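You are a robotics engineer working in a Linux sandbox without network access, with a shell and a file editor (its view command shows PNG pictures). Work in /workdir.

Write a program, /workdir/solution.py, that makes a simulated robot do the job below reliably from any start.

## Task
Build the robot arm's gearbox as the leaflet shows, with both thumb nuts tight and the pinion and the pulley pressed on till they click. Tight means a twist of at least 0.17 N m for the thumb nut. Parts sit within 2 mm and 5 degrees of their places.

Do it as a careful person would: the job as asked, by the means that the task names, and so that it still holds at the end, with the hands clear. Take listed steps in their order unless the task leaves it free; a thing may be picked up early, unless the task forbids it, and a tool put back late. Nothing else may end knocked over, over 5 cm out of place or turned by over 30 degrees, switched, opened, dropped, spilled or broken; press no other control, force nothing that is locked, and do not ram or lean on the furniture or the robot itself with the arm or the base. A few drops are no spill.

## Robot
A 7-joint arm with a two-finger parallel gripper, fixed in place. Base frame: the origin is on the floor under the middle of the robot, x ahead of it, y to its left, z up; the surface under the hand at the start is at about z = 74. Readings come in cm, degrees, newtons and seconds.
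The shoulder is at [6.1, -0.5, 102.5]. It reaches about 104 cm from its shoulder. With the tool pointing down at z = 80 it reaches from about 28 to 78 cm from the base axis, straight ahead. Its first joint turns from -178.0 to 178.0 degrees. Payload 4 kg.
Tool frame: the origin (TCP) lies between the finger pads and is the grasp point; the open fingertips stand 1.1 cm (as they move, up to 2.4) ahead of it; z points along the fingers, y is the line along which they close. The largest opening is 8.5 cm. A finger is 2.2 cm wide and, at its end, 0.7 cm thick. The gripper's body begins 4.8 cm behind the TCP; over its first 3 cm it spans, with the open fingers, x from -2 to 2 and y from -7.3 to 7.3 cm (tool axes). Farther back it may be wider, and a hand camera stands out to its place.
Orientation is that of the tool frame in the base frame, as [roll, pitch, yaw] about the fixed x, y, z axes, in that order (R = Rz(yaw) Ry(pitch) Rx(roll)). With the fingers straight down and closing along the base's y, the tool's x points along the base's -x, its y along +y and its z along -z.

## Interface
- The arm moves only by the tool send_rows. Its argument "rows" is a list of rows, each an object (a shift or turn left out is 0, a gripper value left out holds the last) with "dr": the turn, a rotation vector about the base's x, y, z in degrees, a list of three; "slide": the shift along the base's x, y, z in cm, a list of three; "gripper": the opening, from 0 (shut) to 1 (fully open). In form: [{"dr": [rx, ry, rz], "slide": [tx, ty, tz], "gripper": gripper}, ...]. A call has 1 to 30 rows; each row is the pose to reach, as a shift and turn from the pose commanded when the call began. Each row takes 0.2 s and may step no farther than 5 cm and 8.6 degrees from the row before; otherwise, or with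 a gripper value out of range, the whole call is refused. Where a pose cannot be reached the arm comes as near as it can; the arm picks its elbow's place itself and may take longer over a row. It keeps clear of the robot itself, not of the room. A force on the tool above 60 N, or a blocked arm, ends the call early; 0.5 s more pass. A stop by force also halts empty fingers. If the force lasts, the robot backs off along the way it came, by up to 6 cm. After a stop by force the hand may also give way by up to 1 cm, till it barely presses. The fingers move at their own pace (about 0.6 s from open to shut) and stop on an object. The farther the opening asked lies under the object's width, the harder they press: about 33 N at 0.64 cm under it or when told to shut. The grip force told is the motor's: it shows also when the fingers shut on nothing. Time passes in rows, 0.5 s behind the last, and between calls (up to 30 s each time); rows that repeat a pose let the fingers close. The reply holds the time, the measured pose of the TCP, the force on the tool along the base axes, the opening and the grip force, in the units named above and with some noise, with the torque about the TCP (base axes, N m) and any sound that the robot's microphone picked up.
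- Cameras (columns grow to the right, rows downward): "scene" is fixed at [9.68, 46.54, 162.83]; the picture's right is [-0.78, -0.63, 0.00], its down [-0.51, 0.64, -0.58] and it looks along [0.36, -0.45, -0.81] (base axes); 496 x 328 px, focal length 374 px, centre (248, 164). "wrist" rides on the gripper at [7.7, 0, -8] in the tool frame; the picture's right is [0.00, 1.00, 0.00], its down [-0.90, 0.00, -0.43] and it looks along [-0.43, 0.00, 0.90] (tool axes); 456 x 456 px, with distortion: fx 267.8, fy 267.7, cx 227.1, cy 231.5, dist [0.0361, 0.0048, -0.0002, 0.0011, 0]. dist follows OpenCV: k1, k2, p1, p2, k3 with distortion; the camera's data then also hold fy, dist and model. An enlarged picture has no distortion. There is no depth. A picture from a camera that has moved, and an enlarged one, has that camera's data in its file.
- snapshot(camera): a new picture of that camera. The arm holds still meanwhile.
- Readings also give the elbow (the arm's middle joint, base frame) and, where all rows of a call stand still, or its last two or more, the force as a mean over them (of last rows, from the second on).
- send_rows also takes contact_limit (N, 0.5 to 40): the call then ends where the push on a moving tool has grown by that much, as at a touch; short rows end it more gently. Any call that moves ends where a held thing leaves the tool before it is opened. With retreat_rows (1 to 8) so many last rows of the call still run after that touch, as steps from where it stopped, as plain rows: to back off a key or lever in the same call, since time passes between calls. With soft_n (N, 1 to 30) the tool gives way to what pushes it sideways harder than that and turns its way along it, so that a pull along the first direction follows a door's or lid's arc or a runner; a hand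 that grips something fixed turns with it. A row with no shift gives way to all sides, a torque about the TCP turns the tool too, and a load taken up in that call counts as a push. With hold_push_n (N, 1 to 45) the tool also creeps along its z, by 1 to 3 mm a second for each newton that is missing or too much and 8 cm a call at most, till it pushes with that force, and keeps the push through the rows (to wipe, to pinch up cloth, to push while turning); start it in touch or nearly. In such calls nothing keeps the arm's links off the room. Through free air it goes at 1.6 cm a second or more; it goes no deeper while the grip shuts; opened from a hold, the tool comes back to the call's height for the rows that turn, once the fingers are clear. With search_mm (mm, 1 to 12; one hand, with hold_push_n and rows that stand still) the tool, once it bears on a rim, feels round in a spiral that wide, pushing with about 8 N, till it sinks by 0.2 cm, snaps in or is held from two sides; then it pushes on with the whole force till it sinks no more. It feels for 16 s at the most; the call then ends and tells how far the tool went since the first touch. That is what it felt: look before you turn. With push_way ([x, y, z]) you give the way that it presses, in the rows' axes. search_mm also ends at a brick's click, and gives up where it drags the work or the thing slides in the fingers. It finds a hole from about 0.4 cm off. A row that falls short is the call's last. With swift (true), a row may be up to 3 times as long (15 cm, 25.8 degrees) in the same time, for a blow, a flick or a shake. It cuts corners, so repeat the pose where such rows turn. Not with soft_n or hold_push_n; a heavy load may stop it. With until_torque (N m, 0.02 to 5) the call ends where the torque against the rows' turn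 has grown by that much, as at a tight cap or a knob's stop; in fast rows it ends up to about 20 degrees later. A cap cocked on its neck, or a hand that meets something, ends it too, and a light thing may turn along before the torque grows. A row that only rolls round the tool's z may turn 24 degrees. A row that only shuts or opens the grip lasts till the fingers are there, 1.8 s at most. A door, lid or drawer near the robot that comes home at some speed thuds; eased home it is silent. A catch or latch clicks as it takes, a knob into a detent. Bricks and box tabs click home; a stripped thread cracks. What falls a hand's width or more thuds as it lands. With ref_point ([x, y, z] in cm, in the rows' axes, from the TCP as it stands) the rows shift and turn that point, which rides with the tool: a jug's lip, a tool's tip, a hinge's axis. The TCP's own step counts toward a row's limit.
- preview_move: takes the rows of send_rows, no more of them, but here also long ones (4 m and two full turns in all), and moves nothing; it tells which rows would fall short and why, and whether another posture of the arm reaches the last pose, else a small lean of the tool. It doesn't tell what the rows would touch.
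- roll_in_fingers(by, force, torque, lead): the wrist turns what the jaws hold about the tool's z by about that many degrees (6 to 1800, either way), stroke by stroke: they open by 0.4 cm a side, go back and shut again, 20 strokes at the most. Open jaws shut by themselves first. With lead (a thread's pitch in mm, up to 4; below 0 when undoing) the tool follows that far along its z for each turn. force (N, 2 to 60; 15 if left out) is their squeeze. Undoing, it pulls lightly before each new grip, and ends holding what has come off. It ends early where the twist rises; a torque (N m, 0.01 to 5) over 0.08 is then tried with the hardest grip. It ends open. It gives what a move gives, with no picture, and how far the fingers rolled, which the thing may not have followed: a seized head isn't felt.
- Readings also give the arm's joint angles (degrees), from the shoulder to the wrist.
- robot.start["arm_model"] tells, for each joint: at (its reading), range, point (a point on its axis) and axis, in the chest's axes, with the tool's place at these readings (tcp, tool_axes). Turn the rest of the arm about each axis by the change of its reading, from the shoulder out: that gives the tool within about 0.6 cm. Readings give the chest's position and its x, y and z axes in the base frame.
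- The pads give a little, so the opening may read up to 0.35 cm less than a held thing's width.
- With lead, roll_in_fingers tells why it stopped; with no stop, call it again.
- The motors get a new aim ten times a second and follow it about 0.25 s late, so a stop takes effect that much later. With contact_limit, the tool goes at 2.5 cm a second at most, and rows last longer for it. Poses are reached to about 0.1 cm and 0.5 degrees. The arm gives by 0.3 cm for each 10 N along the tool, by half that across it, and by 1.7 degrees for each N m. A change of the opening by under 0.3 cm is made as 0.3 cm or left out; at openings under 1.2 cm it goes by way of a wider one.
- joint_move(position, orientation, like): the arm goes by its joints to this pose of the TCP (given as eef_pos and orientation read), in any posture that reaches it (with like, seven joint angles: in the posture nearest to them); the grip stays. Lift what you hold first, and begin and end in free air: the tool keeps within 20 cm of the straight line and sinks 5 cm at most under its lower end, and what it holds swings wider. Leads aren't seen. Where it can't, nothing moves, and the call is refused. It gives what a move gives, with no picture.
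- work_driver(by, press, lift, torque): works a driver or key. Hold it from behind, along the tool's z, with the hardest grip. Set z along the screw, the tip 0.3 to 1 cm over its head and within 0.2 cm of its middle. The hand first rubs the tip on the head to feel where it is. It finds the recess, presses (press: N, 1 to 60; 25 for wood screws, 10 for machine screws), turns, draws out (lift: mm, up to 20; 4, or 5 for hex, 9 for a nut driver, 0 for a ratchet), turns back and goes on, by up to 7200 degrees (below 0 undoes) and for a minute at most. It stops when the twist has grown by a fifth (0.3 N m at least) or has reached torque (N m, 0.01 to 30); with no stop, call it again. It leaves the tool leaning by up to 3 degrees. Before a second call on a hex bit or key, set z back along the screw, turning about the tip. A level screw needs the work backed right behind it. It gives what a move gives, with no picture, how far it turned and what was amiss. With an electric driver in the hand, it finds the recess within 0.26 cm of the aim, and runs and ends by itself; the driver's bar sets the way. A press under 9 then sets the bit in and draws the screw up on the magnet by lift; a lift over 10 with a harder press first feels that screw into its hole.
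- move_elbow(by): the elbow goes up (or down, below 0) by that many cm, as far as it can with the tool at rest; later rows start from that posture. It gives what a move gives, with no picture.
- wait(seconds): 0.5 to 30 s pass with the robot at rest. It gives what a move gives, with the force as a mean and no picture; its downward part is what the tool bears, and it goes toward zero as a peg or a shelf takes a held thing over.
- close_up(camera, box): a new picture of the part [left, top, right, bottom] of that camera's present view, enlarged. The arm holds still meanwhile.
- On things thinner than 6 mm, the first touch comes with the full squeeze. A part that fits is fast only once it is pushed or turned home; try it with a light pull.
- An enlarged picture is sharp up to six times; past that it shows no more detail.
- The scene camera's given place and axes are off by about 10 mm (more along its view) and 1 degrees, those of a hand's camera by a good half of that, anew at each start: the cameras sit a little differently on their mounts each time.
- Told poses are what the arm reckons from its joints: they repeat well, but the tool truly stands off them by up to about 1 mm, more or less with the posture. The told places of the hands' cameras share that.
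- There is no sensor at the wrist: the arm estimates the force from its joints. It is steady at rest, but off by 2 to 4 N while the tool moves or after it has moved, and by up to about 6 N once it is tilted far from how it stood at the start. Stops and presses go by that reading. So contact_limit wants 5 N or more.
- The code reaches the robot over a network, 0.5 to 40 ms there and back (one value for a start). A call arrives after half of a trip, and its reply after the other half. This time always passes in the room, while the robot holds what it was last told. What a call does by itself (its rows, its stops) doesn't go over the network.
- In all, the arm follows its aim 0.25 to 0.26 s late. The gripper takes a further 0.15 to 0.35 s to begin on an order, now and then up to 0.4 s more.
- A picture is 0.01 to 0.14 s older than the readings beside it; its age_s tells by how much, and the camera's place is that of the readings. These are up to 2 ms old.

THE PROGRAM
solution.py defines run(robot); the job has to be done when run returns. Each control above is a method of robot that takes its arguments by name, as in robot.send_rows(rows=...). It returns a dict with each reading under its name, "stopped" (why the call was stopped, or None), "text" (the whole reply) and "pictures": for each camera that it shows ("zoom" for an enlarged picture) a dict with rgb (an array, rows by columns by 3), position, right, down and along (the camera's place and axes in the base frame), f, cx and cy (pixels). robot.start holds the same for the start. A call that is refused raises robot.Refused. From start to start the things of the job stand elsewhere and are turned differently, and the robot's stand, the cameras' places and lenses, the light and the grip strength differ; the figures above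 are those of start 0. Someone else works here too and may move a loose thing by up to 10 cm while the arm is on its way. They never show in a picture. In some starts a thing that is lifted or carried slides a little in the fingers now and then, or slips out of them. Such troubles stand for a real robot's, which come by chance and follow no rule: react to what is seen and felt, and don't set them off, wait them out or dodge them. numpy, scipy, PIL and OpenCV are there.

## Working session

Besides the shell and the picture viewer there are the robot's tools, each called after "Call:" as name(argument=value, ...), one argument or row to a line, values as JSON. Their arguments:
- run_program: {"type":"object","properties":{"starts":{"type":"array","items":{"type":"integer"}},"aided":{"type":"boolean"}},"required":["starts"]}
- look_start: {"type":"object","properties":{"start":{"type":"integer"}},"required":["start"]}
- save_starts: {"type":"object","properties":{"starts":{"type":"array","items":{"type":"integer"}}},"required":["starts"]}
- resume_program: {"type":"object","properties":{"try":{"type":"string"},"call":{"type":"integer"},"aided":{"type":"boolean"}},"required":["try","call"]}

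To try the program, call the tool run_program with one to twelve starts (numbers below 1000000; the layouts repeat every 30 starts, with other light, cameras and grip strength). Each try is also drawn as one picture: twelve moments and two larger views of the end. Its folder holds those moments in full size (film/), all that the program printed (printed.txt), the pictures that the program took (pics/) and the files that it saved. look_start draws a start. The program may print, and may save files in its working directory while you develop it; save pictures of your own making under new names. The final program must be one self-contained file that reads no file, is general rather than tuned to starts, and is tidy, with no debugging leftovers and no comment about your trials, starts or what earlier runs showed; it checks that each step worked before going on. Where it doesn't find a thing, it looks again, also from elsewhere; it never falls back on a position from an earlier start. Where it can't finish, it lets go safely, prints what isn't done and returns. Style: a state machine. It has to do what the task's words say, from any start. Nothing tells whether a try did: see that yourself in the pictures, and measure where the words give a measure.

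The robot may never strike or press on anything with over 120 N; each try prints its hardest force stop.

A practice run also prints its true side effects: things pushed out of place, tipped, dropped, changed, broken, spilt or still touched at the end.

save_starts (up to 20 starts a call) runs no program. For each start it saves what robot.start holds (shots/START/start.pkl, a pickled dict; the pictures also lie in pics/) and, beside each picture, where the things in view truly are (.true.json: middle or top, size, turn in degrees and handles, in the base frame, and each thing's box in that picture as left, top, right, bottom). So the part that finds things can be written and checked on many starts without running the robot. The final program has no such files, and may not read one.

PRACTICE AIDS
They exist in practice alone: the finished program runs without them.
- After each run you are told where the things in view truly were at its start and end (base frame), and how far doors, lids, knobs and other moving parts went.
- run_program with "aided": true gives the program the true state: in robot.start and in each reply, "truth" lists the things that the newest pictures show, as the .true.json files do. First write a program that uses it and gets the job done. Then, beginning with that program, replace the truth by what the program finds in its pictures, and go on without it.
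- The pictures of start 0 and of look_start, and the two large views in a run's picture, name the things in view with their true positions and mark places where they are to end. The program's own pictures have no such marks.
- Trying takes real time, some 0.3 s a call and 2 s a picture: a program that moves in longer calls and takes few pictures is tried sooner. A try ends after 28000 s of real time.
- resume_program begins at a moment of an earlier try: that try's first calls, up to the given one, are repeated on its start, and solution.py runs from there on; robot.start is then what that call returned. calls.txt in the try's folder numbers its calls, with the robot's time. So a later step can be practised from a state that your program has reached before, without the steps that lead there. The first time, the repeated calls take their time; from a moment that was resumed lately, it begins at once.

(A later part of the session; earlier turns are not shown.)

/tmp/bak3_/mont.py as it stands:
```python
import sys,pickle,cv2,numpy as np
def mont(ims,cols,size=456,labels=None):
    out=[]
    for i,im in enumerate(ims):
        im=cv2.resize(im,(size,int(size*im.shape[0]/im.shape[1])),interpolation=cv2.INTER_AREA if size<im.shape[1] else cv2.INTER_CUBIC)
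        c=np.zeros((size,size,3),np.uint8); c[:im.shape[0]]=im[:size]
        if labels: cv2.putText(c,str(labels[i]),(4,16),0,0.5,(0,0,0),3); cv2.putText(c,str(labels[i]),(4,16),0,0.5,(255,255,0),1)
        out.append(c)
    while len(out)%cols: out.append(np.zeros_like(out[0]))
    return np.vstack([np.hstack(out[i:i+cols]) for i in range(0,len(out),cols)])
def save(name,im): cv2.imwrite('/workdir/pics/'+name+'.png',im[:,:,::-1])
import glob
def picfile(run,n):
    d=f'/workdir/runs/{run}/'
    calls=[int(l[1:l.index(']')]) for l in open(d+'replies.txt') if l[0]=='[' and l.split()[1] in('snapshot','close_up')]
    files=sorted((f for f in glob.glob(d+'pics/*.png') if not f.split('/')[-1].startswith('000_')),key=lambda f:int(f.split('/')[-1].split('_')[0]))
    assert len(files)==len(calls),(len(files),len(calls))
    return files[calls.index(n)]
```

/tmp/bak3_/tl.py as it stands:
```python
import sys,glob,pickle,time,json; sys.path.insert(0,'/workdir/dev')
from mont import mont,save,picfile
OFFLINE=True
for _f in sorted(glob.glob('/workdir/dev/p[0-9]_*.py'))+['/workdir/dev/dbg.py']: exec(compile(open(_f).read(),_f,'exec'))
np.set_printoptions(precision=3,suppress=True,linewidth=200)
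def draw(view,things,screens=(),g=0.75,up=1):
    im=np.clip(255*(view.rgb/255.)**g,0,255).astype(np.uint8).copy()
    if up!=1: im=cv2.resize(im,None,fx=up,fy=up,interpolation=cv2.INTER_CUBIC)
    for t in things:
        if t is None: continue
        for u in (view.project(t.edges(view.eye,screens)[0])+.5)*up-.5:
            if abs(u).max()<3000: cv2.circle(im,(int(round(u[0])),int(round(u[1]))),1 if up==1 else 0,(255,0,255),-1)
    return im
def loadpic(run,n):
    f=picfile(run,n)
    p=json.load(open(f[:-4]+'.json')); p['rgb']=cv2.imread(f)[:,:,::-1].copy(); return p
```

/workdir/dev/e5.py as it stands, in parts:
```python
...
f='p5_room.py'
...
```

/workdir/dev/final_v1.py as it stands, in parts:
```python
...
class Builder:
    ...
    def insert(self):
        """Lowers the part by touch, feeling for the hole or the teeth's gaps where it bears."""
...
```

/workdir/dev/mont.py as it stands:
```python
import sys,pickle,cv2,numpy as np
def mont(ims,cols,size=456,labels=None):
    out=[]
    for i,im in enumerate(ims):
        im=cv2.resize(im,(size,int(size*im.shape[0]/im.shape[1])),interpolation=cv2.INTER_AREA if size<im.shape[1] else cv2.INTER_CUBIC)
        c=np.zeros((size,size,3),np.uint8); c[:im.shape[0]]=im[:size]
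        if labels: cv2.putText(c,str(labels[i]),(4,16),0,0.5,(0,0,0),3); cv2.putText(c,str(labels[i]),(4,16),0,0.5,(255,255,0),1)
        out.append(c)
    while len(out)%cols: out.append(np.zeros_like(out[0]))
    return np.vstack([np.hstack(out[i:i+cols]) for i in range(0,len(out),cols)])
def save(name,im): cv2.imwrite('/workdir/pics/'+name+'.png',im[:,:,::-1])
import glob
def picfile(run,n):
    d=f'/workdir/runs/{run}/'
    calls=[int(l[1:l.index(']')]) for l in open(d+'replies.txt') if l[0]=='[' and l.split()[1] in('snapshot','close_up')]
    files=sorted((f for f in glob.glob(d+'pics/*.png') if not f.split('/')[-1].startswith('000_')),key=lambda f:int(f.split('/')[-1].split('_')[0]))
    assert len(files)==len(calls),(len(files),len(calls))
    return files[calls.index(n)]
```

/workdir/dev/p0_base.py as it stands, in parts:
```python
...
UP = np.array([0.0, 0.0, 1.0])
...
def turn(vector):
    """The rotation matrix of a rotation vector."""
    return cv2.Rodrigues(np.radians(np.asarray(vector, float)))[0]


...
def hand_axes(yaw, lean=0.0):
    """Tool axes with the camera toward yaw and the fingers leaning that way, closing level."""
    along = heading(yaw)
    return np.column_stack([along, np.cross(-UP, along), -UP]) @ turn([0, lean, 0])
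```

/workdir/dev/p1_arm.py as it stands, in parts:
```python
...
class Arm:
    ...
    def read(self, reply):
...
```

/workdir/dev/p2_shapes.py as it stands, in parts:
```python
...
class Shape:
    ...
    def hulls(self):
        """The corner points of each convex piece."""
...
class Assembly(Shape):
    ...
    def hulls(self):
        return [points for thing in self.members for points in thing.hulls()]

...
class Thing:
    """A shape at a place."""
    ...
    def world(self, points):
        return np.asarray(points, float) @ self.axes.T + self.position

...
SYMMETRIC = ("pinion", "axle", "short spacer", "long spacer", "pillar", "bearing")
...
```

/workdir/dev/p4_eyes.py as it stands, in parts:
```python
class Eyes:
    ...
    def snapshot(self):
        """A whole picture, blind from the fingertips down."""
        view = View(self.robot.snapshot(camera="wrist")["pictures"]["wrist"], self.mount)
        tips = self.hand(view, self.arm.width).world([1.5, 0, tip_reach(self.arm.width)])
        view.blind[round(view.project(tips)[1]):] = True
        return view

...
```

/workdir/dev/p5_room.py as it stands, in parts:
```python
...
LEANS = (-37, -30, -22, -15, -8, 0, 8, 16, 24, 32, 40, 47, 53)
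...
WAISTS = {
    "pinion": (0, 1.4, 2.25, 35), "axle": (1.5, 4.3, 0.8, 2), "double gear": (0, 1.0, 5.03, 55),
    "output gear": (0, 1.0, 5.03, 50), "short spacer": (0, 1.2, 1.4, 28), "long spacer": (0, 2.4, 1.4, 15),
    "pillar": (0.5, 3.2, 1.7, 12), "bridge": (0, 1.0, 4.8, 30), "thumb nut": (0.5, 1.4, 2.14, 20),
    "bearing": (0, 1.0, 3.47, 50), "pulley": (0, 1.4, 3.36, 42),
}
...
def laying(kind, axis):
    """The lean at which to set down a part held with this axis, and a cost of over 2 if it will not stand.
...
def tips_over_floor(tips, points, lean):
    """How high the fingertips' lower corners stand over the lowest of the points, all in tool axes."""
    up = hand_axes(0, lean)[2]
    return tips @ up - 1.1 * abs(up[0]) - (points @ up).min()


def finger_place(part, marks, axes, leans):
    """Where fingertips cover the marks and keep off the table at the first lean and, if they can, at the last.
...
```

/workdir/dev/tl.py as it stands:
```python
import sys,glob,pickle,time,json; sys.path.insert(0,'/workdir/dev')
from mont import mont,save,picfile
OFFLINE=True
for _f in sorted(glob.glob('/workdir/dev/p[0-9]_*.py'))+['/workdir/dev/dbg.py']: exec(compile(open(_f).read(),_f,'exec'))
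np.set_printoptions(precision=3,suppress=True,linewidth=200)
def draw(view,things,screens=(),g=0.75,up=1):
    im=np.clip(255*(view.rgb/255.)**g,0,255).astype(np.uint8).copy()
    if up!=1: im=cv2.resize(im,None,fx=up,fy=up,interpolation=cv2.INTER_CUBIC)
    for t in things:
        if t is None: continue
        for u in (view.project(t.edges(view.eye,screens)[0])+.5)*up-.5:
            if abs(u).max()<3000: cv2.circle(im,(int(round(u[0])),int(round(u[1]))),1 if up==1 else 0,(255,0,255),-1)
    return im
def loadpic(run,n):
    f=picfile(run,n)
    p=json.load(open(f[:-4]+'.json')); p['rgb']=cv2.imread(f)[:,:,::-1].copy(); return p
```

View /workdir/pics/y3.png

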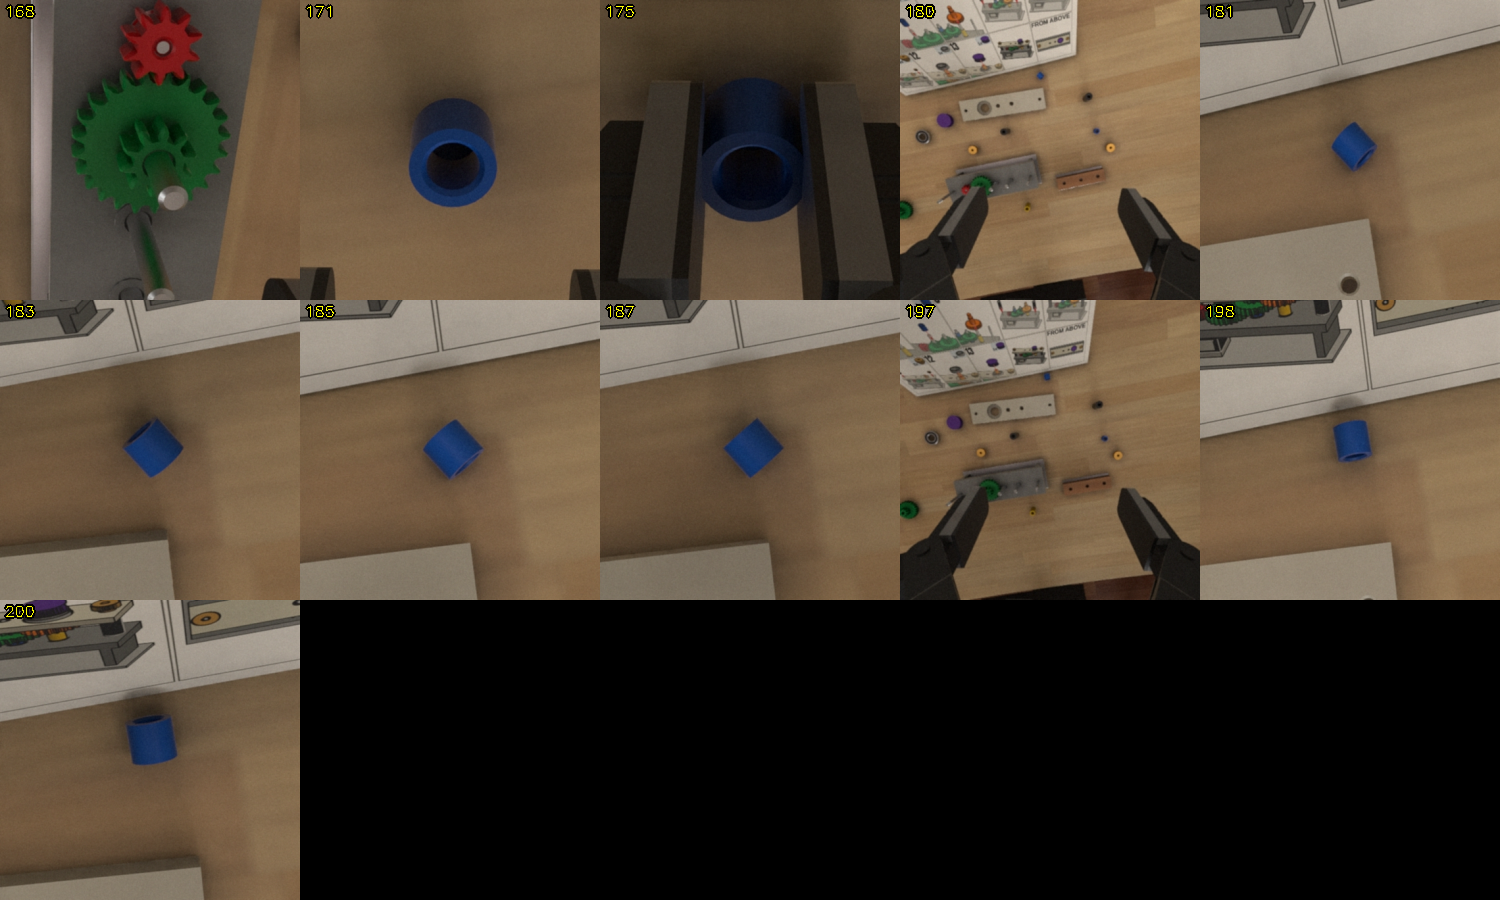

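```bash
cd /workdir; cat > solution.py <<'EOF'
def run(robot):
    print(robot.start["text"])
    robot.snapshot(camera="scene")
    robot.close_up(camera="wrist", box=[150, 170, 310, 330])
    r = robot.send_rows(rows=[{"gripper": 0.0}])
    print(r["text"])
    robot.close_up(camera="wrist", box=[150, 170, 310, 330])
EOF
```

```text
(no output)
```

Call:
resume_program(
  try="037_start27",
  call=191,
  aided=true,
)

```text
start 27: the program ran to its end; ended at 309 s after 4 calls; force stops 0; side effects: none; picture: runs/038_start27/film.png
truly, at the start (base frame, cm): gearbox frame middle [57.5, 3.0, 80.0], turned -90.0 degrees; steel axle middle [52.6, -13.5, 77.3], turned -89.0 degrees; steel axle middle [52.7, -17.9, 77.3], turned -89.0 degrees; steel axle middle [52.7, -22.3, 77.3], turned -89.0 degrees; double gear middle [46.5, 7.6, 75.1], turned -99.0 degrees; double gear middle [53.7, 30.5, 75.1], turned -91.0 degrees; output gear middle [82.5, 29.3, 76.0], turned 153.0 degrees; short spacer middle [67.3, -13.2, 74.6], turned 55.0 degrees; short spacer middle [64.1, -24.0, 74.6], turned 40.0 degrees; long spacer middle [47.8, -2.6, 75.2], turned -166.0 degrees; pillar middle [72.5, -22.9, 75.8], turned -107.0 degrees; pillar middle [68.6, -1.8, 75.8], turned -14.0 degrees; gearbox bridge middle [75.1, -2.5, 74.5], turned 87.0 degrees; ball bearing middle [71.5, 19.1, 74.5], turned 35.0 degrees; motor pinion middle [40.4, 13.8, 74.7], turned 80.0 degrees; thumb nut middle [59.3, -26.7, 74.7], turned 31.0 degrees
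truly, at the end (base frame, cm): gearbox frame middle [57.5, 3.0, 80.0], turned -90.0 degrees; steel axle middle [57.5, -1.6, 81.9], turned -146.0 degrees; double gear middle [53.7, 30.5, 75.1], turned -91.0 degrees; output gear middle [82.5, 29.3, 76.0], turned 153.0 degrees; short spacer middle [81.1, -12.1, 74.7], turned 91.0 degrees; short spacer middle [64.1, -24.0, 74.6], turned 40.0 degrees; long spacer middle [47.8, -2.6, 75.2], turned -166.0 degrees; gearbox bridge middle [75.1, -2.5, 74.5], turned 87.0 degrees; thumb nut middle [59.3, -26.7, 74.7], turned 31.0 degrees; belt pulley middle [74.2, 12.5, 74.7], turned -22.0 degrees; gearbox leaflet middle [91.8, -0.9, 87.3], turned -89.0 degrees; axle rack middle [52.7, -17.9, 74.9], turned -89.0 degrees
clock: 307.3
eef_pos: [78.18, -13.94, 76.55]
orientation: [179.9, -47.1, 32.4]
force: [-0.3, -1.2, -1.7]
moment: [0.24, -0.59, 0.44]
width: 2.01
finger_force: 0.0
joint angles: [-27.0, 64.2, -1.5, 73.4, -73.0, 39.6, 117.5]
elbow: [39.49, -17.7, 120.81]
joints allow a turn about the tool's z of: [290.0, -150.0]
chest position: [-0.01, 0.02, 102.49]
chest axes: [[1.0, 0.0, 0.0], [0.0, 1.0, 0.0], [0.0, 0.0, 1.0]]
clock: 308.5
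eef_pos: [78.24, -13.91, 76.63]
orientation: [179.9, -47.1, 32.4]
force: [-1.0, -1.6, -1.1]
mean force: [-0.94, -1.53, -1.22]
moment: [0.25, -0.53, 0.3]
width: 0.0
finger_force: 34.4
joint angles: [-26.9, 64.2, -1.4, 73.3, -72.9, 39.7, 117.2]
elbow: [39.49, -17.6, 120.79]
joints allow a turn about the tool's z of: [290.0, -150.0]
chest position: [-0.01, 0.02, 102.49]
chest axes: [[1.0, 0.0, 0.0], [0.0, 1.0, 0.0], [0.0, 0.0, 1.0]]
```

```bash
cd /workdir; cp dev/final_v1.py solution.py; ls runs/038_start27/pics; cd dev; python - <<'EOF'
import sys; sys.path.insert(0,'.')
from mont import *
fs=sorted(glob.glob('/workdir/runs/038_start27/pics/*.png'))
print(fs)
ims=[np.clip(255*(cv2.imread(f)[:,:,::-1]/255.)**0.7,0,255).astype(np.uint8) for f in fs]
save('y4',mont(ims,3,456,[f.split('/')[-1] for f in fs]))
EOF
```

```text
223_scene.json
223_scene.png
224_zoom.json
224_zoom.png
226_zoom.json
226_zoom.png
['/workdir/runs/038_start27/pics/223_scene.png', '/workdir/runs/038_start27/pics/224_zoom.png', '/workdir/runs/038_start27/pics/226_zoom.png']
```

View /workdir/pics/y4.png

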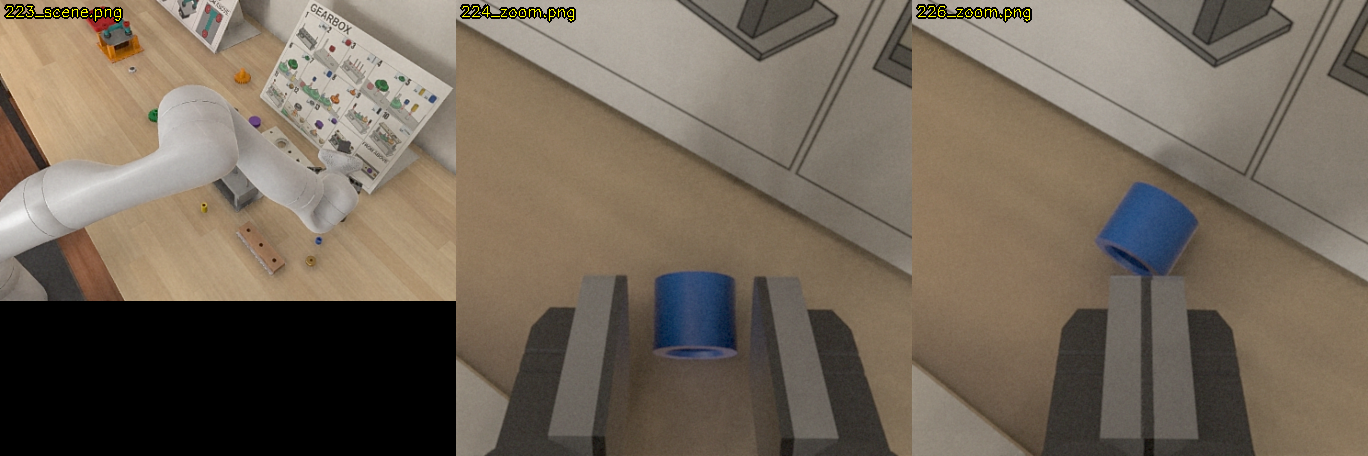

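```bash
cd /workdir/dev; cat > y5.py <<'EOF'
exec(open('/workdir/dev/tl.py').read())
for kind in ('short spacer','long spacer','pinion','thumb nut','pillar','bearing','pulley','axle'):
    r={'short spacer':0.7,'long spacer':0.7,'pinion':1.13,'thumb nut':1.07,'pillar':0.85,'bearing':1.73,'pulley':1.7,'axle':0.4}[kind]
    part=Thing(kind,[60,0,74+r],turn([0,90,0]))
    low,high,width,_=WAISTS[kind]
    marks=part.world(np.outer(np.linspace(low,high,16),UP))
    print(kind)
    for yaw in (0,180):
      if yaw and kind in SYMMETRIC: continue
      for lean in LEANS:
        axes=hand_axes(yaw,lean)
        last,cost=laying(kind,part.axes[:,2]@axes)
        tips,cover=finger_place(part,marks,axes,(lean,last))
        t2,c2=finger_place(part,marks,axes,(lean,lean))
        pts=np.vstack(part.hulls())@axes
        if cost<2: print('  yaw',yaw,'lean',lean,'last',last,'cost %.2f'%cost,'cover cm %.2f'%(cover*(high-low)),'drop %.2f'%(0.15-tips_over_floor(tips@axes,pts,last)),'| firm %.2f'%(c2*(high-low)),'drop %.2f'%(0.15-tips_over_floor(t2@axes,pts,last)))
EOF
timeout 500 python y5.py; cd ../runs; for d in 03[046]_start*; do if [ -f $d/log.txt ]; then echo $d $(grep -m1 "leaflet" $d/log.txt); fi; done
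```

```text
short spacer
  yaw 0 lean -37 last 53.0 cost 0.35 cover cm 0.00 drop -0.01 | firm 0.66 drop 1.16
  yaw 0 lean -30 last 53.0 cost 0.50 cover cm 0.04 drop -0.01 | firm 0.71 drop 0.86
  yaw 0 lean -22 last 53.0 cost 0.67 cover cm 0.24 drop -0.01 | firm 0.90 drop 0.77
  yaw 0 lean -15 last 53.0 cost 0.82 cover cm 0.77 drop 0.13 | firm 1.10 drop 0.66
  yaw 0 lean 32 last -37.0 cost 0.70 cover cm 0.42 drop 0.13 | firm 0.71 drop 0.57
  yaw 0 lean 40 last -37.0 cost 0.53 cover cm 0.17 drop 0.01 | firm 0.63 drop 0.60
  yaw 0 lean 47 last -37.0 cost 0.38 cover cm 0.10 drop 0.03 | firm 0.60 drop 0.77
  yaw 0 lean 53 last -37.0 cost 0.25 cover cm 0.05 drop 0.02 | firm 0.66 drop 1.02
long spacer
  yaw 0 lean -37 last 53.0 cost 0.35 cover cm 0.65 drop -0.01 | firm 0.65 drop -0.01
  yaw 0 lean -30 last 53.0 cost 0.63 cover cm 0.75 drop -0.25 | firm 0.75 drop -0.25
  yaw 0 lean -22 last 53.0 cost 0.95 cover cm 0.94 drop -0.33 | firm 0.94 drop -0.33
  yaw 0 lean 40 last -37.0 cost 0.77 cover cm 0.65 drop -0.36 | firm 0.65 drop -0.36
  yaw 0 lean 47 last -37.0 cost 0.49 cover cm 0.64 drop -0.24 | firm 0.64 drop -0.24
  yaw 0 lean 53 last -37.0 cost 0.25 cover cm 0.67 drop -0.33 | firm 0.67 drop -0.33
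pinion
  yaw 0 lean -37 last 53.0 cost 0.35 cover cm 0.55 drop -0.00 | firm 1.36 drop 0.96
  yaw 0 lean -30 last 53.0 cost 0.47 cover cm 0.98 drop 0.05 | firm 1.38 drop 0.67
  yaw 0 lean -22 last 53.0 cost 0.61 cover cm 1.26 drop 0.00 | firm 1.40 drop 0.41
  yaw 0 lean -15 last 53.0 cost 0.73 cover cm 1.33 drop -0.01 | firm 1.40 drop 0.25
  yaw 0 lean -8 last 53.0 cost 0.85 cover cm 1.39 drop -0.03 | firm 1.40 drop 0.09
  yaw 0 lean 24 last -37.0 cost 0.74 cover cm 1.39 drop 0.02 | firm 1.40 drop 0.12
  yaw 0 lean 32 last -37.0 cost 0.61 cover cm 1.14 drop -0.03 | firm 1.38 drop 0.41
  yaw 0 lean 40 last -37.0 cost 0.47 cover cm 0.92 drop 0.05 | firm 1.33 drop 0.60
  yaw 0 lean 47 last -37.0 cost 0.35 cover cm 0.63 drop -0.02 | firm 1.33 drop 0.79
  yaw 0 lean 53 last -37.0 cost 0.25 cover cm 0.52 drop 0.02 | firm 1.36 drop 1.02
thumb nut
  yaw 0 lean -37 last 53.0 cost 0.35 cover cm 0.61 drop 0.15 | firm 0.90 drop 0.65
  yaw 0 lean -30 last 53.0 cost 0.56 cover cm 0.79 drop 0.10 | firm 0.90 drop 0.50
  yaw 0 lean -22 last 53.0 cost 0.80 cover cm 0.90 drop 0.01 | firm 0.90 drop 0.24
  yaw 180 lean 40 last -37.0 cost 0.64 cover cm 0.74 drop 0.08 | firm 0.90 drop 0.46
  yaw 180 lean 47 last -37.0 cost 0.43 cover cm 0.81 drop 0.31 | firm 0.90 drop 0.59
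  yaw 180 lean 53 last -37.0 cost 0.25 cover cm 0.68 drop 0.26 | firm 0.90 drop 0.65
pillar
  yaw 0 lean -37 last 53.0 cost 0.35 cover cm 0.94 drop -0.86 | firm 0.94 drop -0.86
  yaw 0 lean -30 last 53.0 cost 0.70 cover cm 1.07 drop -0.75 | firm 1.07 drop -0.75
  yaw 0 lean 47 last -37.0 cost 0.55 cover cm 0.91 drop -1.10 | firm 0.91 drop -1.10
  yaw 0 lean 53 last -37.0 cost 0.25 cover cm 0.96 drop -0.78 | firm 0.96 drop -0.78
bearing
  yaw 0 lean -37 last 53.0 cost 0.35 cover cm 0.85 drop 0.25 | firm 1.00 drop 0.89
  yaw 0 lean -30 last 53.0 cost 0.44 cover cm 0.82 drop 0.01 | firm 1.00 drop 0.65
  yaw 0 lean -22 last 53.0 cost 0.53 cover cm 0.97 drop 0.00 | firm 1.00 drop 0.39
  yaw 0 lean -15 last 53.0 cost 0.62 cover cm 1.00 drop -0.02 | firm 1.00 drop 0.18
  yaw 0 lean -8 last 53.0 cost 0.70 cover cm 1.00 drop -0.02 | firm 1.00 drop -0.02
  yaw 0 lean 0 last 53.0 cost 0.80 cover cm 1.00 drop -0.24 | firm 1.00 drop -0.24
  yaw 0 lean 8 last -37.0 cost 0.79 cover cm 1.00 drop -0.46 | firm 1.00 drop -0.46
  yaw 0 lean 16 last -37.0 cost 0.69 cover cm 1.00 drop -0.28 | firm 1.00 drop -0.28
  yaw 0 lean 24 last -37.0 cost 0.59 cover cm 1.00 drop -0.07 | firm 1.00 drop -0.07
  yaw 0 lean 32 last -37.0 cost 0.50 cover cm 1.00 drop -0.02 | firm 1.00 drop 0.20
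  yaw 0 lean 40 last -37.0 cost 0.40 cover cm 0.95 drop -0.00 | firm 1.00 drop 0.45
  yaw 0 lean 47 last -37.0 cost 0.32 cover cm 0.82 drop 0.03 | firm 1.00 drop 0.69
  yaw 0 lean 53 last -37.0 cost 0.25 cover cm 0.79 drop 0.27 | firm 1.00 drop 0.87
pulley
  yaw 0 lean -37 last 53.0 cost 0.35 cover cm 1.05 drop 0.05 | firm 1.40 drop 0.78
  yaw 0 lean -30 last 53.0 cost 0.45 cover cm 1.18 drop -0.00 | firm 1.40 drop 0.52
  yaw 0 lean -22 last 53.0 cost 0.57 cover cm 1.36 drop 0.01 | firm 1.40 drop 0.27
  yaw 0 lean -15 last 53.0 cost 0.67 cover cm 1.40 drop -0.04 | firm 1.40 drop 0.04
  yaw 0 lean -8 last 53.0 cost 0.77 cover cm 1.40 drop -0.17 | firm 1.40 drop -0.17
  yaw 0 lean 0 last 53.0 cost 0.88 cover cm 1.40 drop -0.37 | firm 1.40 drop -0.37
  yaw 180 lean 16 last -37.0 cost 0.78 cover cm 1.40 drop -0.37 | firm 1.40 drop -0.37
  yaw 180 lean 24 last -37.0 cost 0.66 cover cm 1.40 drop -0.15 | firm 1.40 drop -0.15
  yaw 180 lean 32 last -37.0 cost 0.55 cover cm 1.40 drop -0.01 | firm 1.40 drop 0.11
  yaw 180 lean 40 last -37.0 cost 0.43 cover cm 1.32 drop -0.01 | firm 1.40 drop 0.35
  yaw 180 lean 47 last -37.0 cost 0.33 cover cm 1.15 drop 0.01 | firm 1.40 drop 0.58
  yaw 180 lean 53 last -37.0 cost 0.25 cover cm 0.88 drop -0.01 | firm 1.40 drop 0.79
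axle
  yaw 0 lean -37 last 53.0 cost 0.35 cover cm 0.15 drop -2.06 | firm 0.15 drop -2.06
  yaw 0 lean 53 last -37.0 cost 0.25 cover cm 0.14 drop -2.18 | firm 0.14 drop -2.18
030_start35 [33] leaflet 56 [81.9 20.16 74. ] -88.85 30.26 140.00
030_start36 [33] leaflet 100 [76.96 17.36 74. ] -90.02 29.81 178.17
030_start38 [33] leaflet 70 [76.89 -1. 74. ] -92.28 29.98 159.75
030_start39 [33] leaflet 65 [77.74 13.26 74. ] -91.31 30.14 188.39
030_start44 [33] leaflet 63 [77.46 21.48 74. ] -93.21 30.05 147.92
030_start48 [33] leaflet 68 [81.53 22.43 74. ] -89.33 30.09 179.99
030_start61 [33] leaflet 79 [77.43 -1.02 74. ] -90.85 30.07 180.65
030_start62 [35] leaflet 122 [77.24 19.86 74. ] -90.18 30.46 199.74
034_start2 [33] leaflet 114 [77.27 19.8 74. ] -89.97 30.24 194.44
034_start42 [33] leaflet 89 [81.79 8.6 74. ] -88.37 30.24 157.95
034_start46 [33] leaflet 89 [81.5 6.3 74. ] -92.56 30.06 162.05
034_start6 [34] leaflet 90 [76.82 17.18 74. ] -89.76 29.93 150.30
034_start62 [35] leaflet 107 [77.35 20.32 74. ] -90.01 29.80 206.53
034_start68 [33] leaflet 78 [76.73 -1.06 74. ] -92.02 30.46 152.80
036_start42 [33] leaflet 97 [81.76 8.27 74. ] -88.38 30.37 156.72
036_start64 [33] leaflet 71 [85.39 -3.1 74. ] -83.31 29.68 149.66
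036_start67 [35] leaflet 89 [74.75 18.21 74. ] -89.81 30.32 124.75
036_start69 [33] leaflet 67 [77.8 13.18 74. ] -91.32 29.89 171.07
036_start71 [35] leaflet 114 [81.61 8.66 74. ] -88.47 29.76 191.19
036_start72 [33] leaflet 94 [81.83 8.83 74. ] -88.47 30.22 168.37
036_start73 [35] leaflet 109 [82.91 5.79 74. ] -90.84 30.29 184.85
036_start74 [33] leaflet 79 [77.33 22.41 74. ] -92.86 30.38 161.06
036_start75 [33] leaflet 104 [75.9 5.46 74. ] -88.25 30.28 213.66
036_start77 [33] leaflet 84 [76.89 12.42 74. ] -89.73 30.12 150.09
```

```bash
cd /workdir/runs; grep -h -E "^\[[0-9]+\] (grasp|grip|laid|TROUBLE)" 0[23]*_start*/log.txt | grep -A2 -E "grasp.*laying \(np.float64\(-?[1-9][0-9]" | cut -c1-230 | head -120; ls ../shots | head -40
```

```text
[248] grasp Grasp(cost=np.float64(-0.1073843005850994), station=(array([82.35, 38.48, 78.02]), np.float64(352.80096512475257), 34), width=1.64, opening=3.04) laying (np.float64(34.0), np.float64(0.22666666666666666)) [ 37.7  76.1 
[251] grip 1.65 [-1.55 -0.04  3.68] 0.57
[255] laid [62.66 30.1  76.11] 0.10 0.23 lean 34.00 [0.05 0.06 0.1 ] True [ 58.6  54.1  29.7  92.6  13.8  17.7 -69. ]
--
[303] grasp Grasp(cost=np.float64(-0.1318249701774934), station=(array([68.9 , 17.96, 76.56]), np.float64(180.37092736816285), -16), width=4.8, opening=6.199999999999999) laying (np.float64(-16.0), np.float64(0.10666666666666667))
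[306] grip 4.81 [0.6  0.   2.58] 0.80
[312] laid [48.26 35.34 74.48] -0.04 0.10 lean -16.00 [ 0.03 -0.   -0.06] False [51.5 52.2  4.9 82.1 16.  49.5 70.9]
--
[391] grasp Grasp(cost=np.float64(-0.6270907100061439), station=(array([76.3 , 32.88, 77.  ]), np.float64(9.179151722044677), 16), width=3.47, opening=4.87) laying (np.float64(16.0), np.float64(0.10666666666666667)) [ 30.6  69.6  
[394] grip 3.47 [-0.55  0.02  2.9 ] 0.85
[400] laid [67.64 17.7  74.45] -0.06 0.27 lean 16.00 [ 0.03  0.06 -0.05] False [ 19.7  51.5   6.8  83.1 -10.6  30.2   8.3]
--
[201] grasp Grasp(cost=np.float64(-0.5489702089395383), station=(array([66.85, 54.31, 77.89]), np.float64(398.4773880765943), 22), width=2.27, opening=3.67) laying (np.float64(22.0), np.float64(0.146666675980561)) [ 39.5  70.9 -10
[204] grip 2.28 [-1.19  0.05  3.69] 0.45
[210] laid [55.19 41.23 75.13] -0.02 0.12 lean 22.00 [ 0.06  0.08 -0.02] False [ 34.5  49.3  -8.7  90.   17.6  19.7 -14.1]
--
[277] grasp Grasp(cost=np.float64(-0.4321731178401962), station=(array([77.03, -5.33, 78.3 ]), np.float64(353.33291567649746), 28), width=1.7, opening=3.0999999999999996) laying (np.float64(28.0), np.float64(0.18666666666666668)) 
[280] grip 1.68 [-1.38 -0.02  4.12] 0.73
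[287] laid [67.01 -4.21 75.79] -0.06 0.28 lean 28.00 [ 0.06  0.04 -0.06] False [-26.5  62.9 -19.6  61.9 -11.1  63.4 107.8]
--
[388] grasp Grasp(cost=np.float64(-0.626111812706054), station=(array([78.63, 32.96, 77.03]), np.float64(8.225512897902062), 16), width=3.47, opening=4.87) laying (np.float64(16.0), np.float64(0.10666666666666667)) [ 26.2  74.9   
[391] grip 3.48 [-0.45 -0.01  3.02] 0.87
[397] laid [55.5  35.9  74.49] -0.02 0.28 lean 15.50 [ 0.04  0.05 -0.02] False [32.6 48.8 -5.6 89.6  9.9 26.4 -8. ]
--
[238] grasp Grasp(cost=np.float64(-0.21182018792293134), station=(array([77.01, 30.72, 76.9 ]), np.float64(0.010198104814974358), 34), width=1.4, opening=2.8) laying (np.float64(34.0), np.float64(0.22666666666666666)) [ 41.4  62.4
[241] grip 1.39 [-1.01 -0.05  2.86] 0.82
[246] laid [55.12 41.19 74.57] -0.03 0.11 lean 34.00 [-0.01  0.05 -0.04] False [ 66.   53.7  21.7  92.8  34.5  18.4 -87. ]
--
[69] grasp Grasp(cost=np.float64(-0.5236802249954579), station=(array([55.69, 62.98, 76.94]), np.float64(62.72461829589663), 22), width=2.27, opening=3.67) laying (np.float64(22.0), np.float64(0.14666666666666667)) [47.4 69.2 -7.9
[72] grip 2.27 [-0.87  0.01  2.95] 0.41
[78] laid [52.21 44.49 74.69] -0.01 0.28 lean 22.00 [ 0.06  0.03 -0.01] False [ 65.6  65.4  28.6  56.4  -4.4  64.3 -96.2]
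--
[204] grasp Grasp(cost=np.float64(-0.4190988671050164), station=(array([79.12, 42.82, 77.9 ]), np.float64(396.7040530444789), 28), width=2.27, opening=3.67) laying (np.float64(28.0), np.float64(0.18666666666666668)) [28.  71.9 -3.
[207] grip 2.28 [-1.34  0.05  3.72] 0.49
[213] laid [53.07 34.13 75.16] -0.01 0.36 lean 27.50 [ 0.05  0.04 -0.  ] True [  6.6  50.5 -28.4  99.6  -0.6  16.4  54.1]
--
[255] grasp Grasp(cost=np.float64(-0.14033061985626838), station=(array([77.  , 30.72, 76.9 ]), np.float64(0.12514096419826204), 34), width=1.4, opening=2.8) laying (np.float64(34.0), np.float64(0.22666666666666666)) [ 42.4  62.8 
[258] grip 1.39 [-0.97 -0.05  2.88] 0.83
[263] laid [55.17 41.16 74.57] -0.03 0.14 lean 34.00 [ 0.04  0.02 -0.04] False [  58.9   52.5    9.9   92.6   54.9   23.9 -103.1]
--
[449] grasp Grasp(cost=np.float64(-0.6763139330312397), station=(array([64.75, 51.06, 77.  ]), np.float64(39.93737994550861), 16), width=3.47, opening=4.87) laying (np.float64(16.0), np.float64(0.10666666666666667)) [39.  69.7 -7.
[452] grip 3.47 [-0.67 -0.05  2.98] 0.86
[458] laid [52.2  44.49 74.49] -0.02 0.24 lean 15.50 [ 0.06  0.03 -0.02] False [40.  52.  -6.7 82.  10.1 30.9 -7.3]
--
[70] grasp Grasp(cost=np.float64(-0.5231201824268332), station=(array([55.7 , 62.99, 76.94]), np.float64(62.895545794133696), 22), width=2.27, opening=3.67) laying (np.float64(22.0), np.float64(0.14666666666666667)) [48.2 69.1 -5.
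[73] grip 2.27 [-0.81 -0.    2.85] 0.38
[80] laid [52.18 44.48 74.71] 0.01 0.06 lean 22.00 [0.04 0.01 0.01] False [  59.1   63.9   12.    55.9   12.    64.9 -104.9]
--
[227] grasp Grasp(cost=np.float64(-0.5983354803543973), station=(array([72.82, 38.43, 77.83]), np.float64(365.3623117254389), 16), width=2.27, opening=3.67) laying (np.float64(16.0), np.float64(0.10666666666666667)) [ 30.9  68.7  
[230] grip 2.27 [-0.99 -0.02  3.73] 0.42
[236] laid [52.2  44.51 75.11] -0.04 0.09 lean 16.00 [ 0.06  0.05 -0.05] False [ 34.7  52.3 -16.3  81.9  23.5  32.7 -17.3]
--
[408] grasp Grasp(cost=np.float64(-0.39395821817751303), station=(array([63.38,  1.86, 76.51]), 92.7631159177099, 53), width=2.14, opening=3.54) laying (np.float64(-37.0), np.float64(0.2579433266337876)) [-24.7  68.2  -7.2  62.7 -
[411] grip 2.16 [ 0.32 -0.04  2.79] 0.65
[416] laid [61.12 -0.   74.83] 0.12 1.11 lean -37.00 [ 0.02 -0.   -0.18] False [ 15.8  80.4  28.4  26.7  -6.8 105.9  37.5]
--
[470] grasp Grasp(cost=np.float64(-0.5637603781020613), station=(array([59.19, 36.79, 76.76]), np.float64(-0.03126058663990058), -16), width=3.36, opening=4.76) laying (np.float64(-16.0), np.float64(0.10666666666666667)) [ 31.3  7
[473] grip 3.31 [0.43 0.01 2.79] 0.67
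[479] laid [62.56 30.04 74.7 ] -0.01 0.10 lean -15.50 [-0.04  0.   -0.01] False [33.6 73.8  5.4 30.2  4.1 88.8 35.9]
--
[210] grasp Grasp(cost=np.float64(-0.41962185604648794), station=(array([79.  , 42.82, 77.88]), np.float64(396.58850454785784), 28), width=2.27, opening=3.67) laying (np.float64(28.0), np.float64(0.18666666666666668)) [27.4 72.1 -
[213] grip 2.29 [-1.21  0.03  3.68] 0.47
[220] laid [53.09 34.1  75.17] 0.00 0.38 lean 27.50 [0.07 0.01 0.  ] True [ 12.   48.4 -19.1  99.9 -25.1  18.   76. ]
--
[76] grasp Grasp(cost=np.float64(-0.3844589746923641), station=(array([84.14, 28.52, 76.93]), np.float64(3.295187040166956), 28), width=2.27, opening=3.67) laying (np.float64(28.0), np.float64(0.18666666666666668)) [ 27.4  70.6  1
[79] grip 2.27 [-0.72  0.03  2.88] 0.40
[85] laid [50.03 42.37 74.79] 0.09 0.28 lean 28.00 [ 0.05 -0.01  0.08] True [ 15.5  53.9 -28.4  94.    0.2  18.4  54.1]
--
[333] grasp Grasp(cost=np.float64(0.8086216804208965), station=(array([72.55,  7.36, 76.68]), np.float64(-91.39232981668148), 34), width=4.8, opening=6.199999999999999) laying (np.float64(34.0), np.float64(0.22666666666666666)) [ 
[336] grip 4.79 [-0.8   0.01  2.59] 0.79
[342] laid [52.77 29.2  74.57] 0.06 0.23 lean 34.00 [0.02 0.06 0.05] True [  5.5  59.7 -15.8  76.5 -22.3  57.4 121.4]
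--
[382] grasp Grasp(cost=np.float64(-0.6659654928978528), station=(array([59.94, 55.68, 77.  ]), np.float64(50.18758953805277), 16), width=3.47, opening=4.87) laying (np.float64(16.0), np.float64(0.10666666666666667)) [45.1 68.8 -0.
[385] grip 3.43 [-0.63 -0.    3.01] 0.85
[391] laid [52.22 44.49 74.44] -0.06 0.15 lean 15.50 [ 0.08  0.03 -0.07] False [44.1 51.6  0.7 82.3 -1.3 30.5  1.3]
--
[72] grasp Grasp(cost=np.float64(0.2422589547404499), station=(array([72.55, 31.51, 76.85]), np.float64(355.41095406620155), 40), width=2.27, opening=3.67) laying (np.float64(40.0), np.float64(0.26666668736526555)) [ 46.1  58.6  2
[75] grip 2.24 [-0.98  0.12  2.99] 0.50
[81] laid [55.49 35.86 74.68] -0.03 0.22 lean 39.50 [ 0.05  0.01 -0.04] False [ 16.8  67.3  -0.3  57.7 -38.5  74.4 126.3]
--
[189] grasp Grasp(cost=np.float64(1.5484215230035445), station=(array([55.69, 30.49, 76.88]), 102.64593471391362, -37), width=5.03, opening=6.43) laying (np.float64(53.0), np.float64(2.362251188146362)) [48.  66.8  3.3 50.4 27.4 8
[192] grip 5.15 [-0.48  0.12  1.14] 0.35
[197] laid [35.11 50.24 76.35] -0.21 89.89 lean 53.00 [ 0.01  0.01 -0.21] False [ 29.5  71.8 -13.8  59.1 -35.2  77.4 129.7]
[217] grasp Grasp(cost=np.float64(-0.39948421150636104), station=(array([34.04, 50.58, 76.98]), 329.9770285286206, 53), width=5.03, opening=6.43) laying (np.float64(-37.0), np.float64(0.2508768431633468)) [  92.2   65.7   19.3   6
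[220] grip 5.12 [1.  0.1 2.1] 0.29
[226] laid [35.15 50.22 75.13] -0.05 0.75 lean -37.00 [ 0.05 -0.01 -0.21] False [ 70.8  63.9 -15.1  68.4  51.1  73.   44.2]
--
[426] grasp Grasp(cost=np.float64(-0.39933609053275126), station=(array([43.83, 39.81, 76.67]), 317.3968270799531, -37), width=1.7, opening=3.0999999999999996) laying (np.float64(53.0), np.float64(0.3583397920368758)) [ 30.7  56.8
[428] TROUBLE the fingers missed the pillar None T [([35.2, 34.3, 74.8], 90), ([64.5, -16.7, 75.8], 0)]
[449] grasp Grasp(cost=np.float64(-0.42171281089026397), station=(array([34.25, 35.32, 76.68]), 134.58386200930664, -37), width=1.7, opening=3.0999999999999996) laying (np.float64(53.0), np.float64(0.3562585313404574)) [70.  50.6 
[452] grip 1.68 [1.37 0.11 1.35] 0.74
[458] laid [36.82 34.17 75.84] -0.02 0.58 lean 53.00 [-0.07 -0.01 -0.03] False [  86.6   61.7   14.7   87.8   35.8   65.6 -143.4]
--
[207] grasp Grasp(cost=np.float64(-0.6378336101283563), station=(array([78.17, 30.3 , 77.81]), np.float64(10.115477097493681), 16), width=2.27, opening=3.67) laying (np.float64(16.0), np.float64(0.106666675980561)) [ 23.8  69.9  -
[210] grip 2.28 [-0.89  0.01  3.8 ] 0.41
[216] laid [64.66 26.04 75.1 ] -0.06 0.29 lean 15.50 [ 0.09  0.   -0.06] True [20.7 51.2 -5.4 81.7  7.5 31.9 -5.4]
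--
[159] grasp Grasp(cost=np.float64(-0.6681252547363914), station=(array([52.51, 62.7 , 79.4 ]), np.float64(49.91857124268311), 16), width=0.8, opening=2.2) laying (np.float64(16.0), np.float64(0.10779382727453198)) [ 57.6  67.1  15
[161] TROUBLE the fingers missed the axle None T [([52.5, 15.2, 81.9], 0, [-2.1, -0.0, 7.9]), ([52.5, 11.8, 81.9], 0, [1.3, -0.0, 7.9]), ([50.6, 7.0, 80.6], 92, [6.1, -1.9, 6.6])]
[174] TROUBLE the fingers could not get round the axle None T [([52.5, 15.2, 81.9], 0, [-2.1, -0.0, 7.9]), ([52.5, 11.8, 81.9], 0, [1.3, -0.0, 7.9]), ([50.6, 7.0, 80.6], 92, [6.1, -1.9, 6.6])]
--
[214] grasp Grasp(cost=np.float64(-0.2152189865598113), station=(array([58.5 , 69.47, 79.81]), np.float64(49.99999999012458), 34), width=0.8, opening=2.2) laying (np.float64(34.0), np.float64(0.22666666666666666)) [ 60.2  69.9  25
[215] TROUBLE the fingers met something at the axle stopped in row 8: the force on the tool changed by as much as was asked; the commanded pose now lies on the row's line, as far along as the tool got T [([52.5, 15.2, 81.9], 0, [-
[231] TROUBLE the axle is not where it was None T [([52.5, 15.2, 81.9], 0, [-2.1, -0.0, 7.9]), ([52.5, 11.8, 81.9], 0, [1.3, -0.0, 7.9]), ([50.6, 7.0, 80.6], 92, [6.1, -1.9, 6.6])]
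--
[268] grasp Grasp(cost=np.float64(-0.6686311422592669), station=(array([52.04, 62.59, 79.4 ]), np.float64(50.29572633946072), 16), width=0.8, opening=2.2) laying (np.float64(16.0), np.float64(0.16154050811985546)) [55.6 66.1  6.2 
[270] TROUBLE the fingers missed the axle None T [([52.5, 15.2, 81.9], 0, [-2.1, -0.0, 7.9]), ([52.5, 11.8, 81.9], 0, [1.3, -0.0, 7.9]), ([50.6, 7.0, 80.6], 92, [6.1, -1.9, 6.6])]
[287] grasp Grasp(cost=np.float64(-0.6676208278094599), station=(array([51.67, 62.36, 76.49]), np.float64(57.61022409731048), 16), width=0.8, opening=2.2) laying (np.float64(12.5), np.float64(0.3593307955999703)) [ 59.5  67.2  21.
[289] TROUBLE the fingers missed the axle stopped in row 1: the held thing left the tool; the commanded pose is now the measured one T [([52.5, 15.2, 81.9], 0, [-2.1, -0.0, 7.9]), ([52.5, 11.8, 81.9], 0, [1.3, -0.0, 7.9]), ([50.6,
[305] grasp Grasp(cost=np.float64(-0.6665507957489739), station=(array([51.92, 62.41, 79.37]), np.float64(49.657986681780024), 16), width=0.8, opening=2.2) laying (np.float64(16.0), np.float64(0.1520620711068242)) [ 58.8  65.8  17
[307] TROUBLE the fingers missed the axle None T [([52.5, 15.2, 81.9], 0, [-2.1, -0.0, 7.9]), ([52.5, 11.8, 81.9], 0, [1.3, -0.0, 7.9]), ([50.6, 7.0, 80.6], 92, [6.1, -1.9, 6.6])]
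[322] TROUBLE the axle is not where it was None T [([52.5, 15.2, 81.9], 0, [-2.1, -0.0, 7.9]), ([52.5, 11.8, 81.9], 0, [1.3, -0.0, 7.9]), ([50.6, 7.0, 80.6], 92, [6.1, -1.9, 6.6])]
--
[281] grasp Grasp(cost=np.float64(-0.08862107428861798), station=(array([82.05, 38.5 , 77.92]), np.float64(353.0350129459203), 40), width=1.64, opening=3.04) laying (np.float64(40.0), np.float64(0.2666666811556859)) [ 42.9  72.5  
[284] grip 1.63 [-1.63 -0.    3.67] 0.50
[289] laid [62.66 30.05 76.05] 0.03 0.54 lean 39.50 [0.04 0.   0.02] False [  57.3   53.7   22.6   96.2   56.5   18.4 -111.3]
--
[356] grasp Grasp(cost=np.float64(-0.5263375351171511), station=(array([76.84, 14.49, 77.08]), np.float64(1.432596012715282), 22), width=2.14, opening=3.54) laying (np.float64(22.0), np.float64(0.14666666666666667)) [ 21.   57.2  
[359] grip 2.21 [-0.79 -0.05  3.03] 0.46
[365] laid [69.46  8.9  74.68] -0.02 0.16 lean 22.00 [-0.01 -0.   -0.02] False [ -5.9  53.2 -10.3  82.4 -15.8  31.1  61.5]
0
1
10
11
12
13
14
15
16
17
18
19
2
3
4
5
6
7
8
9
```

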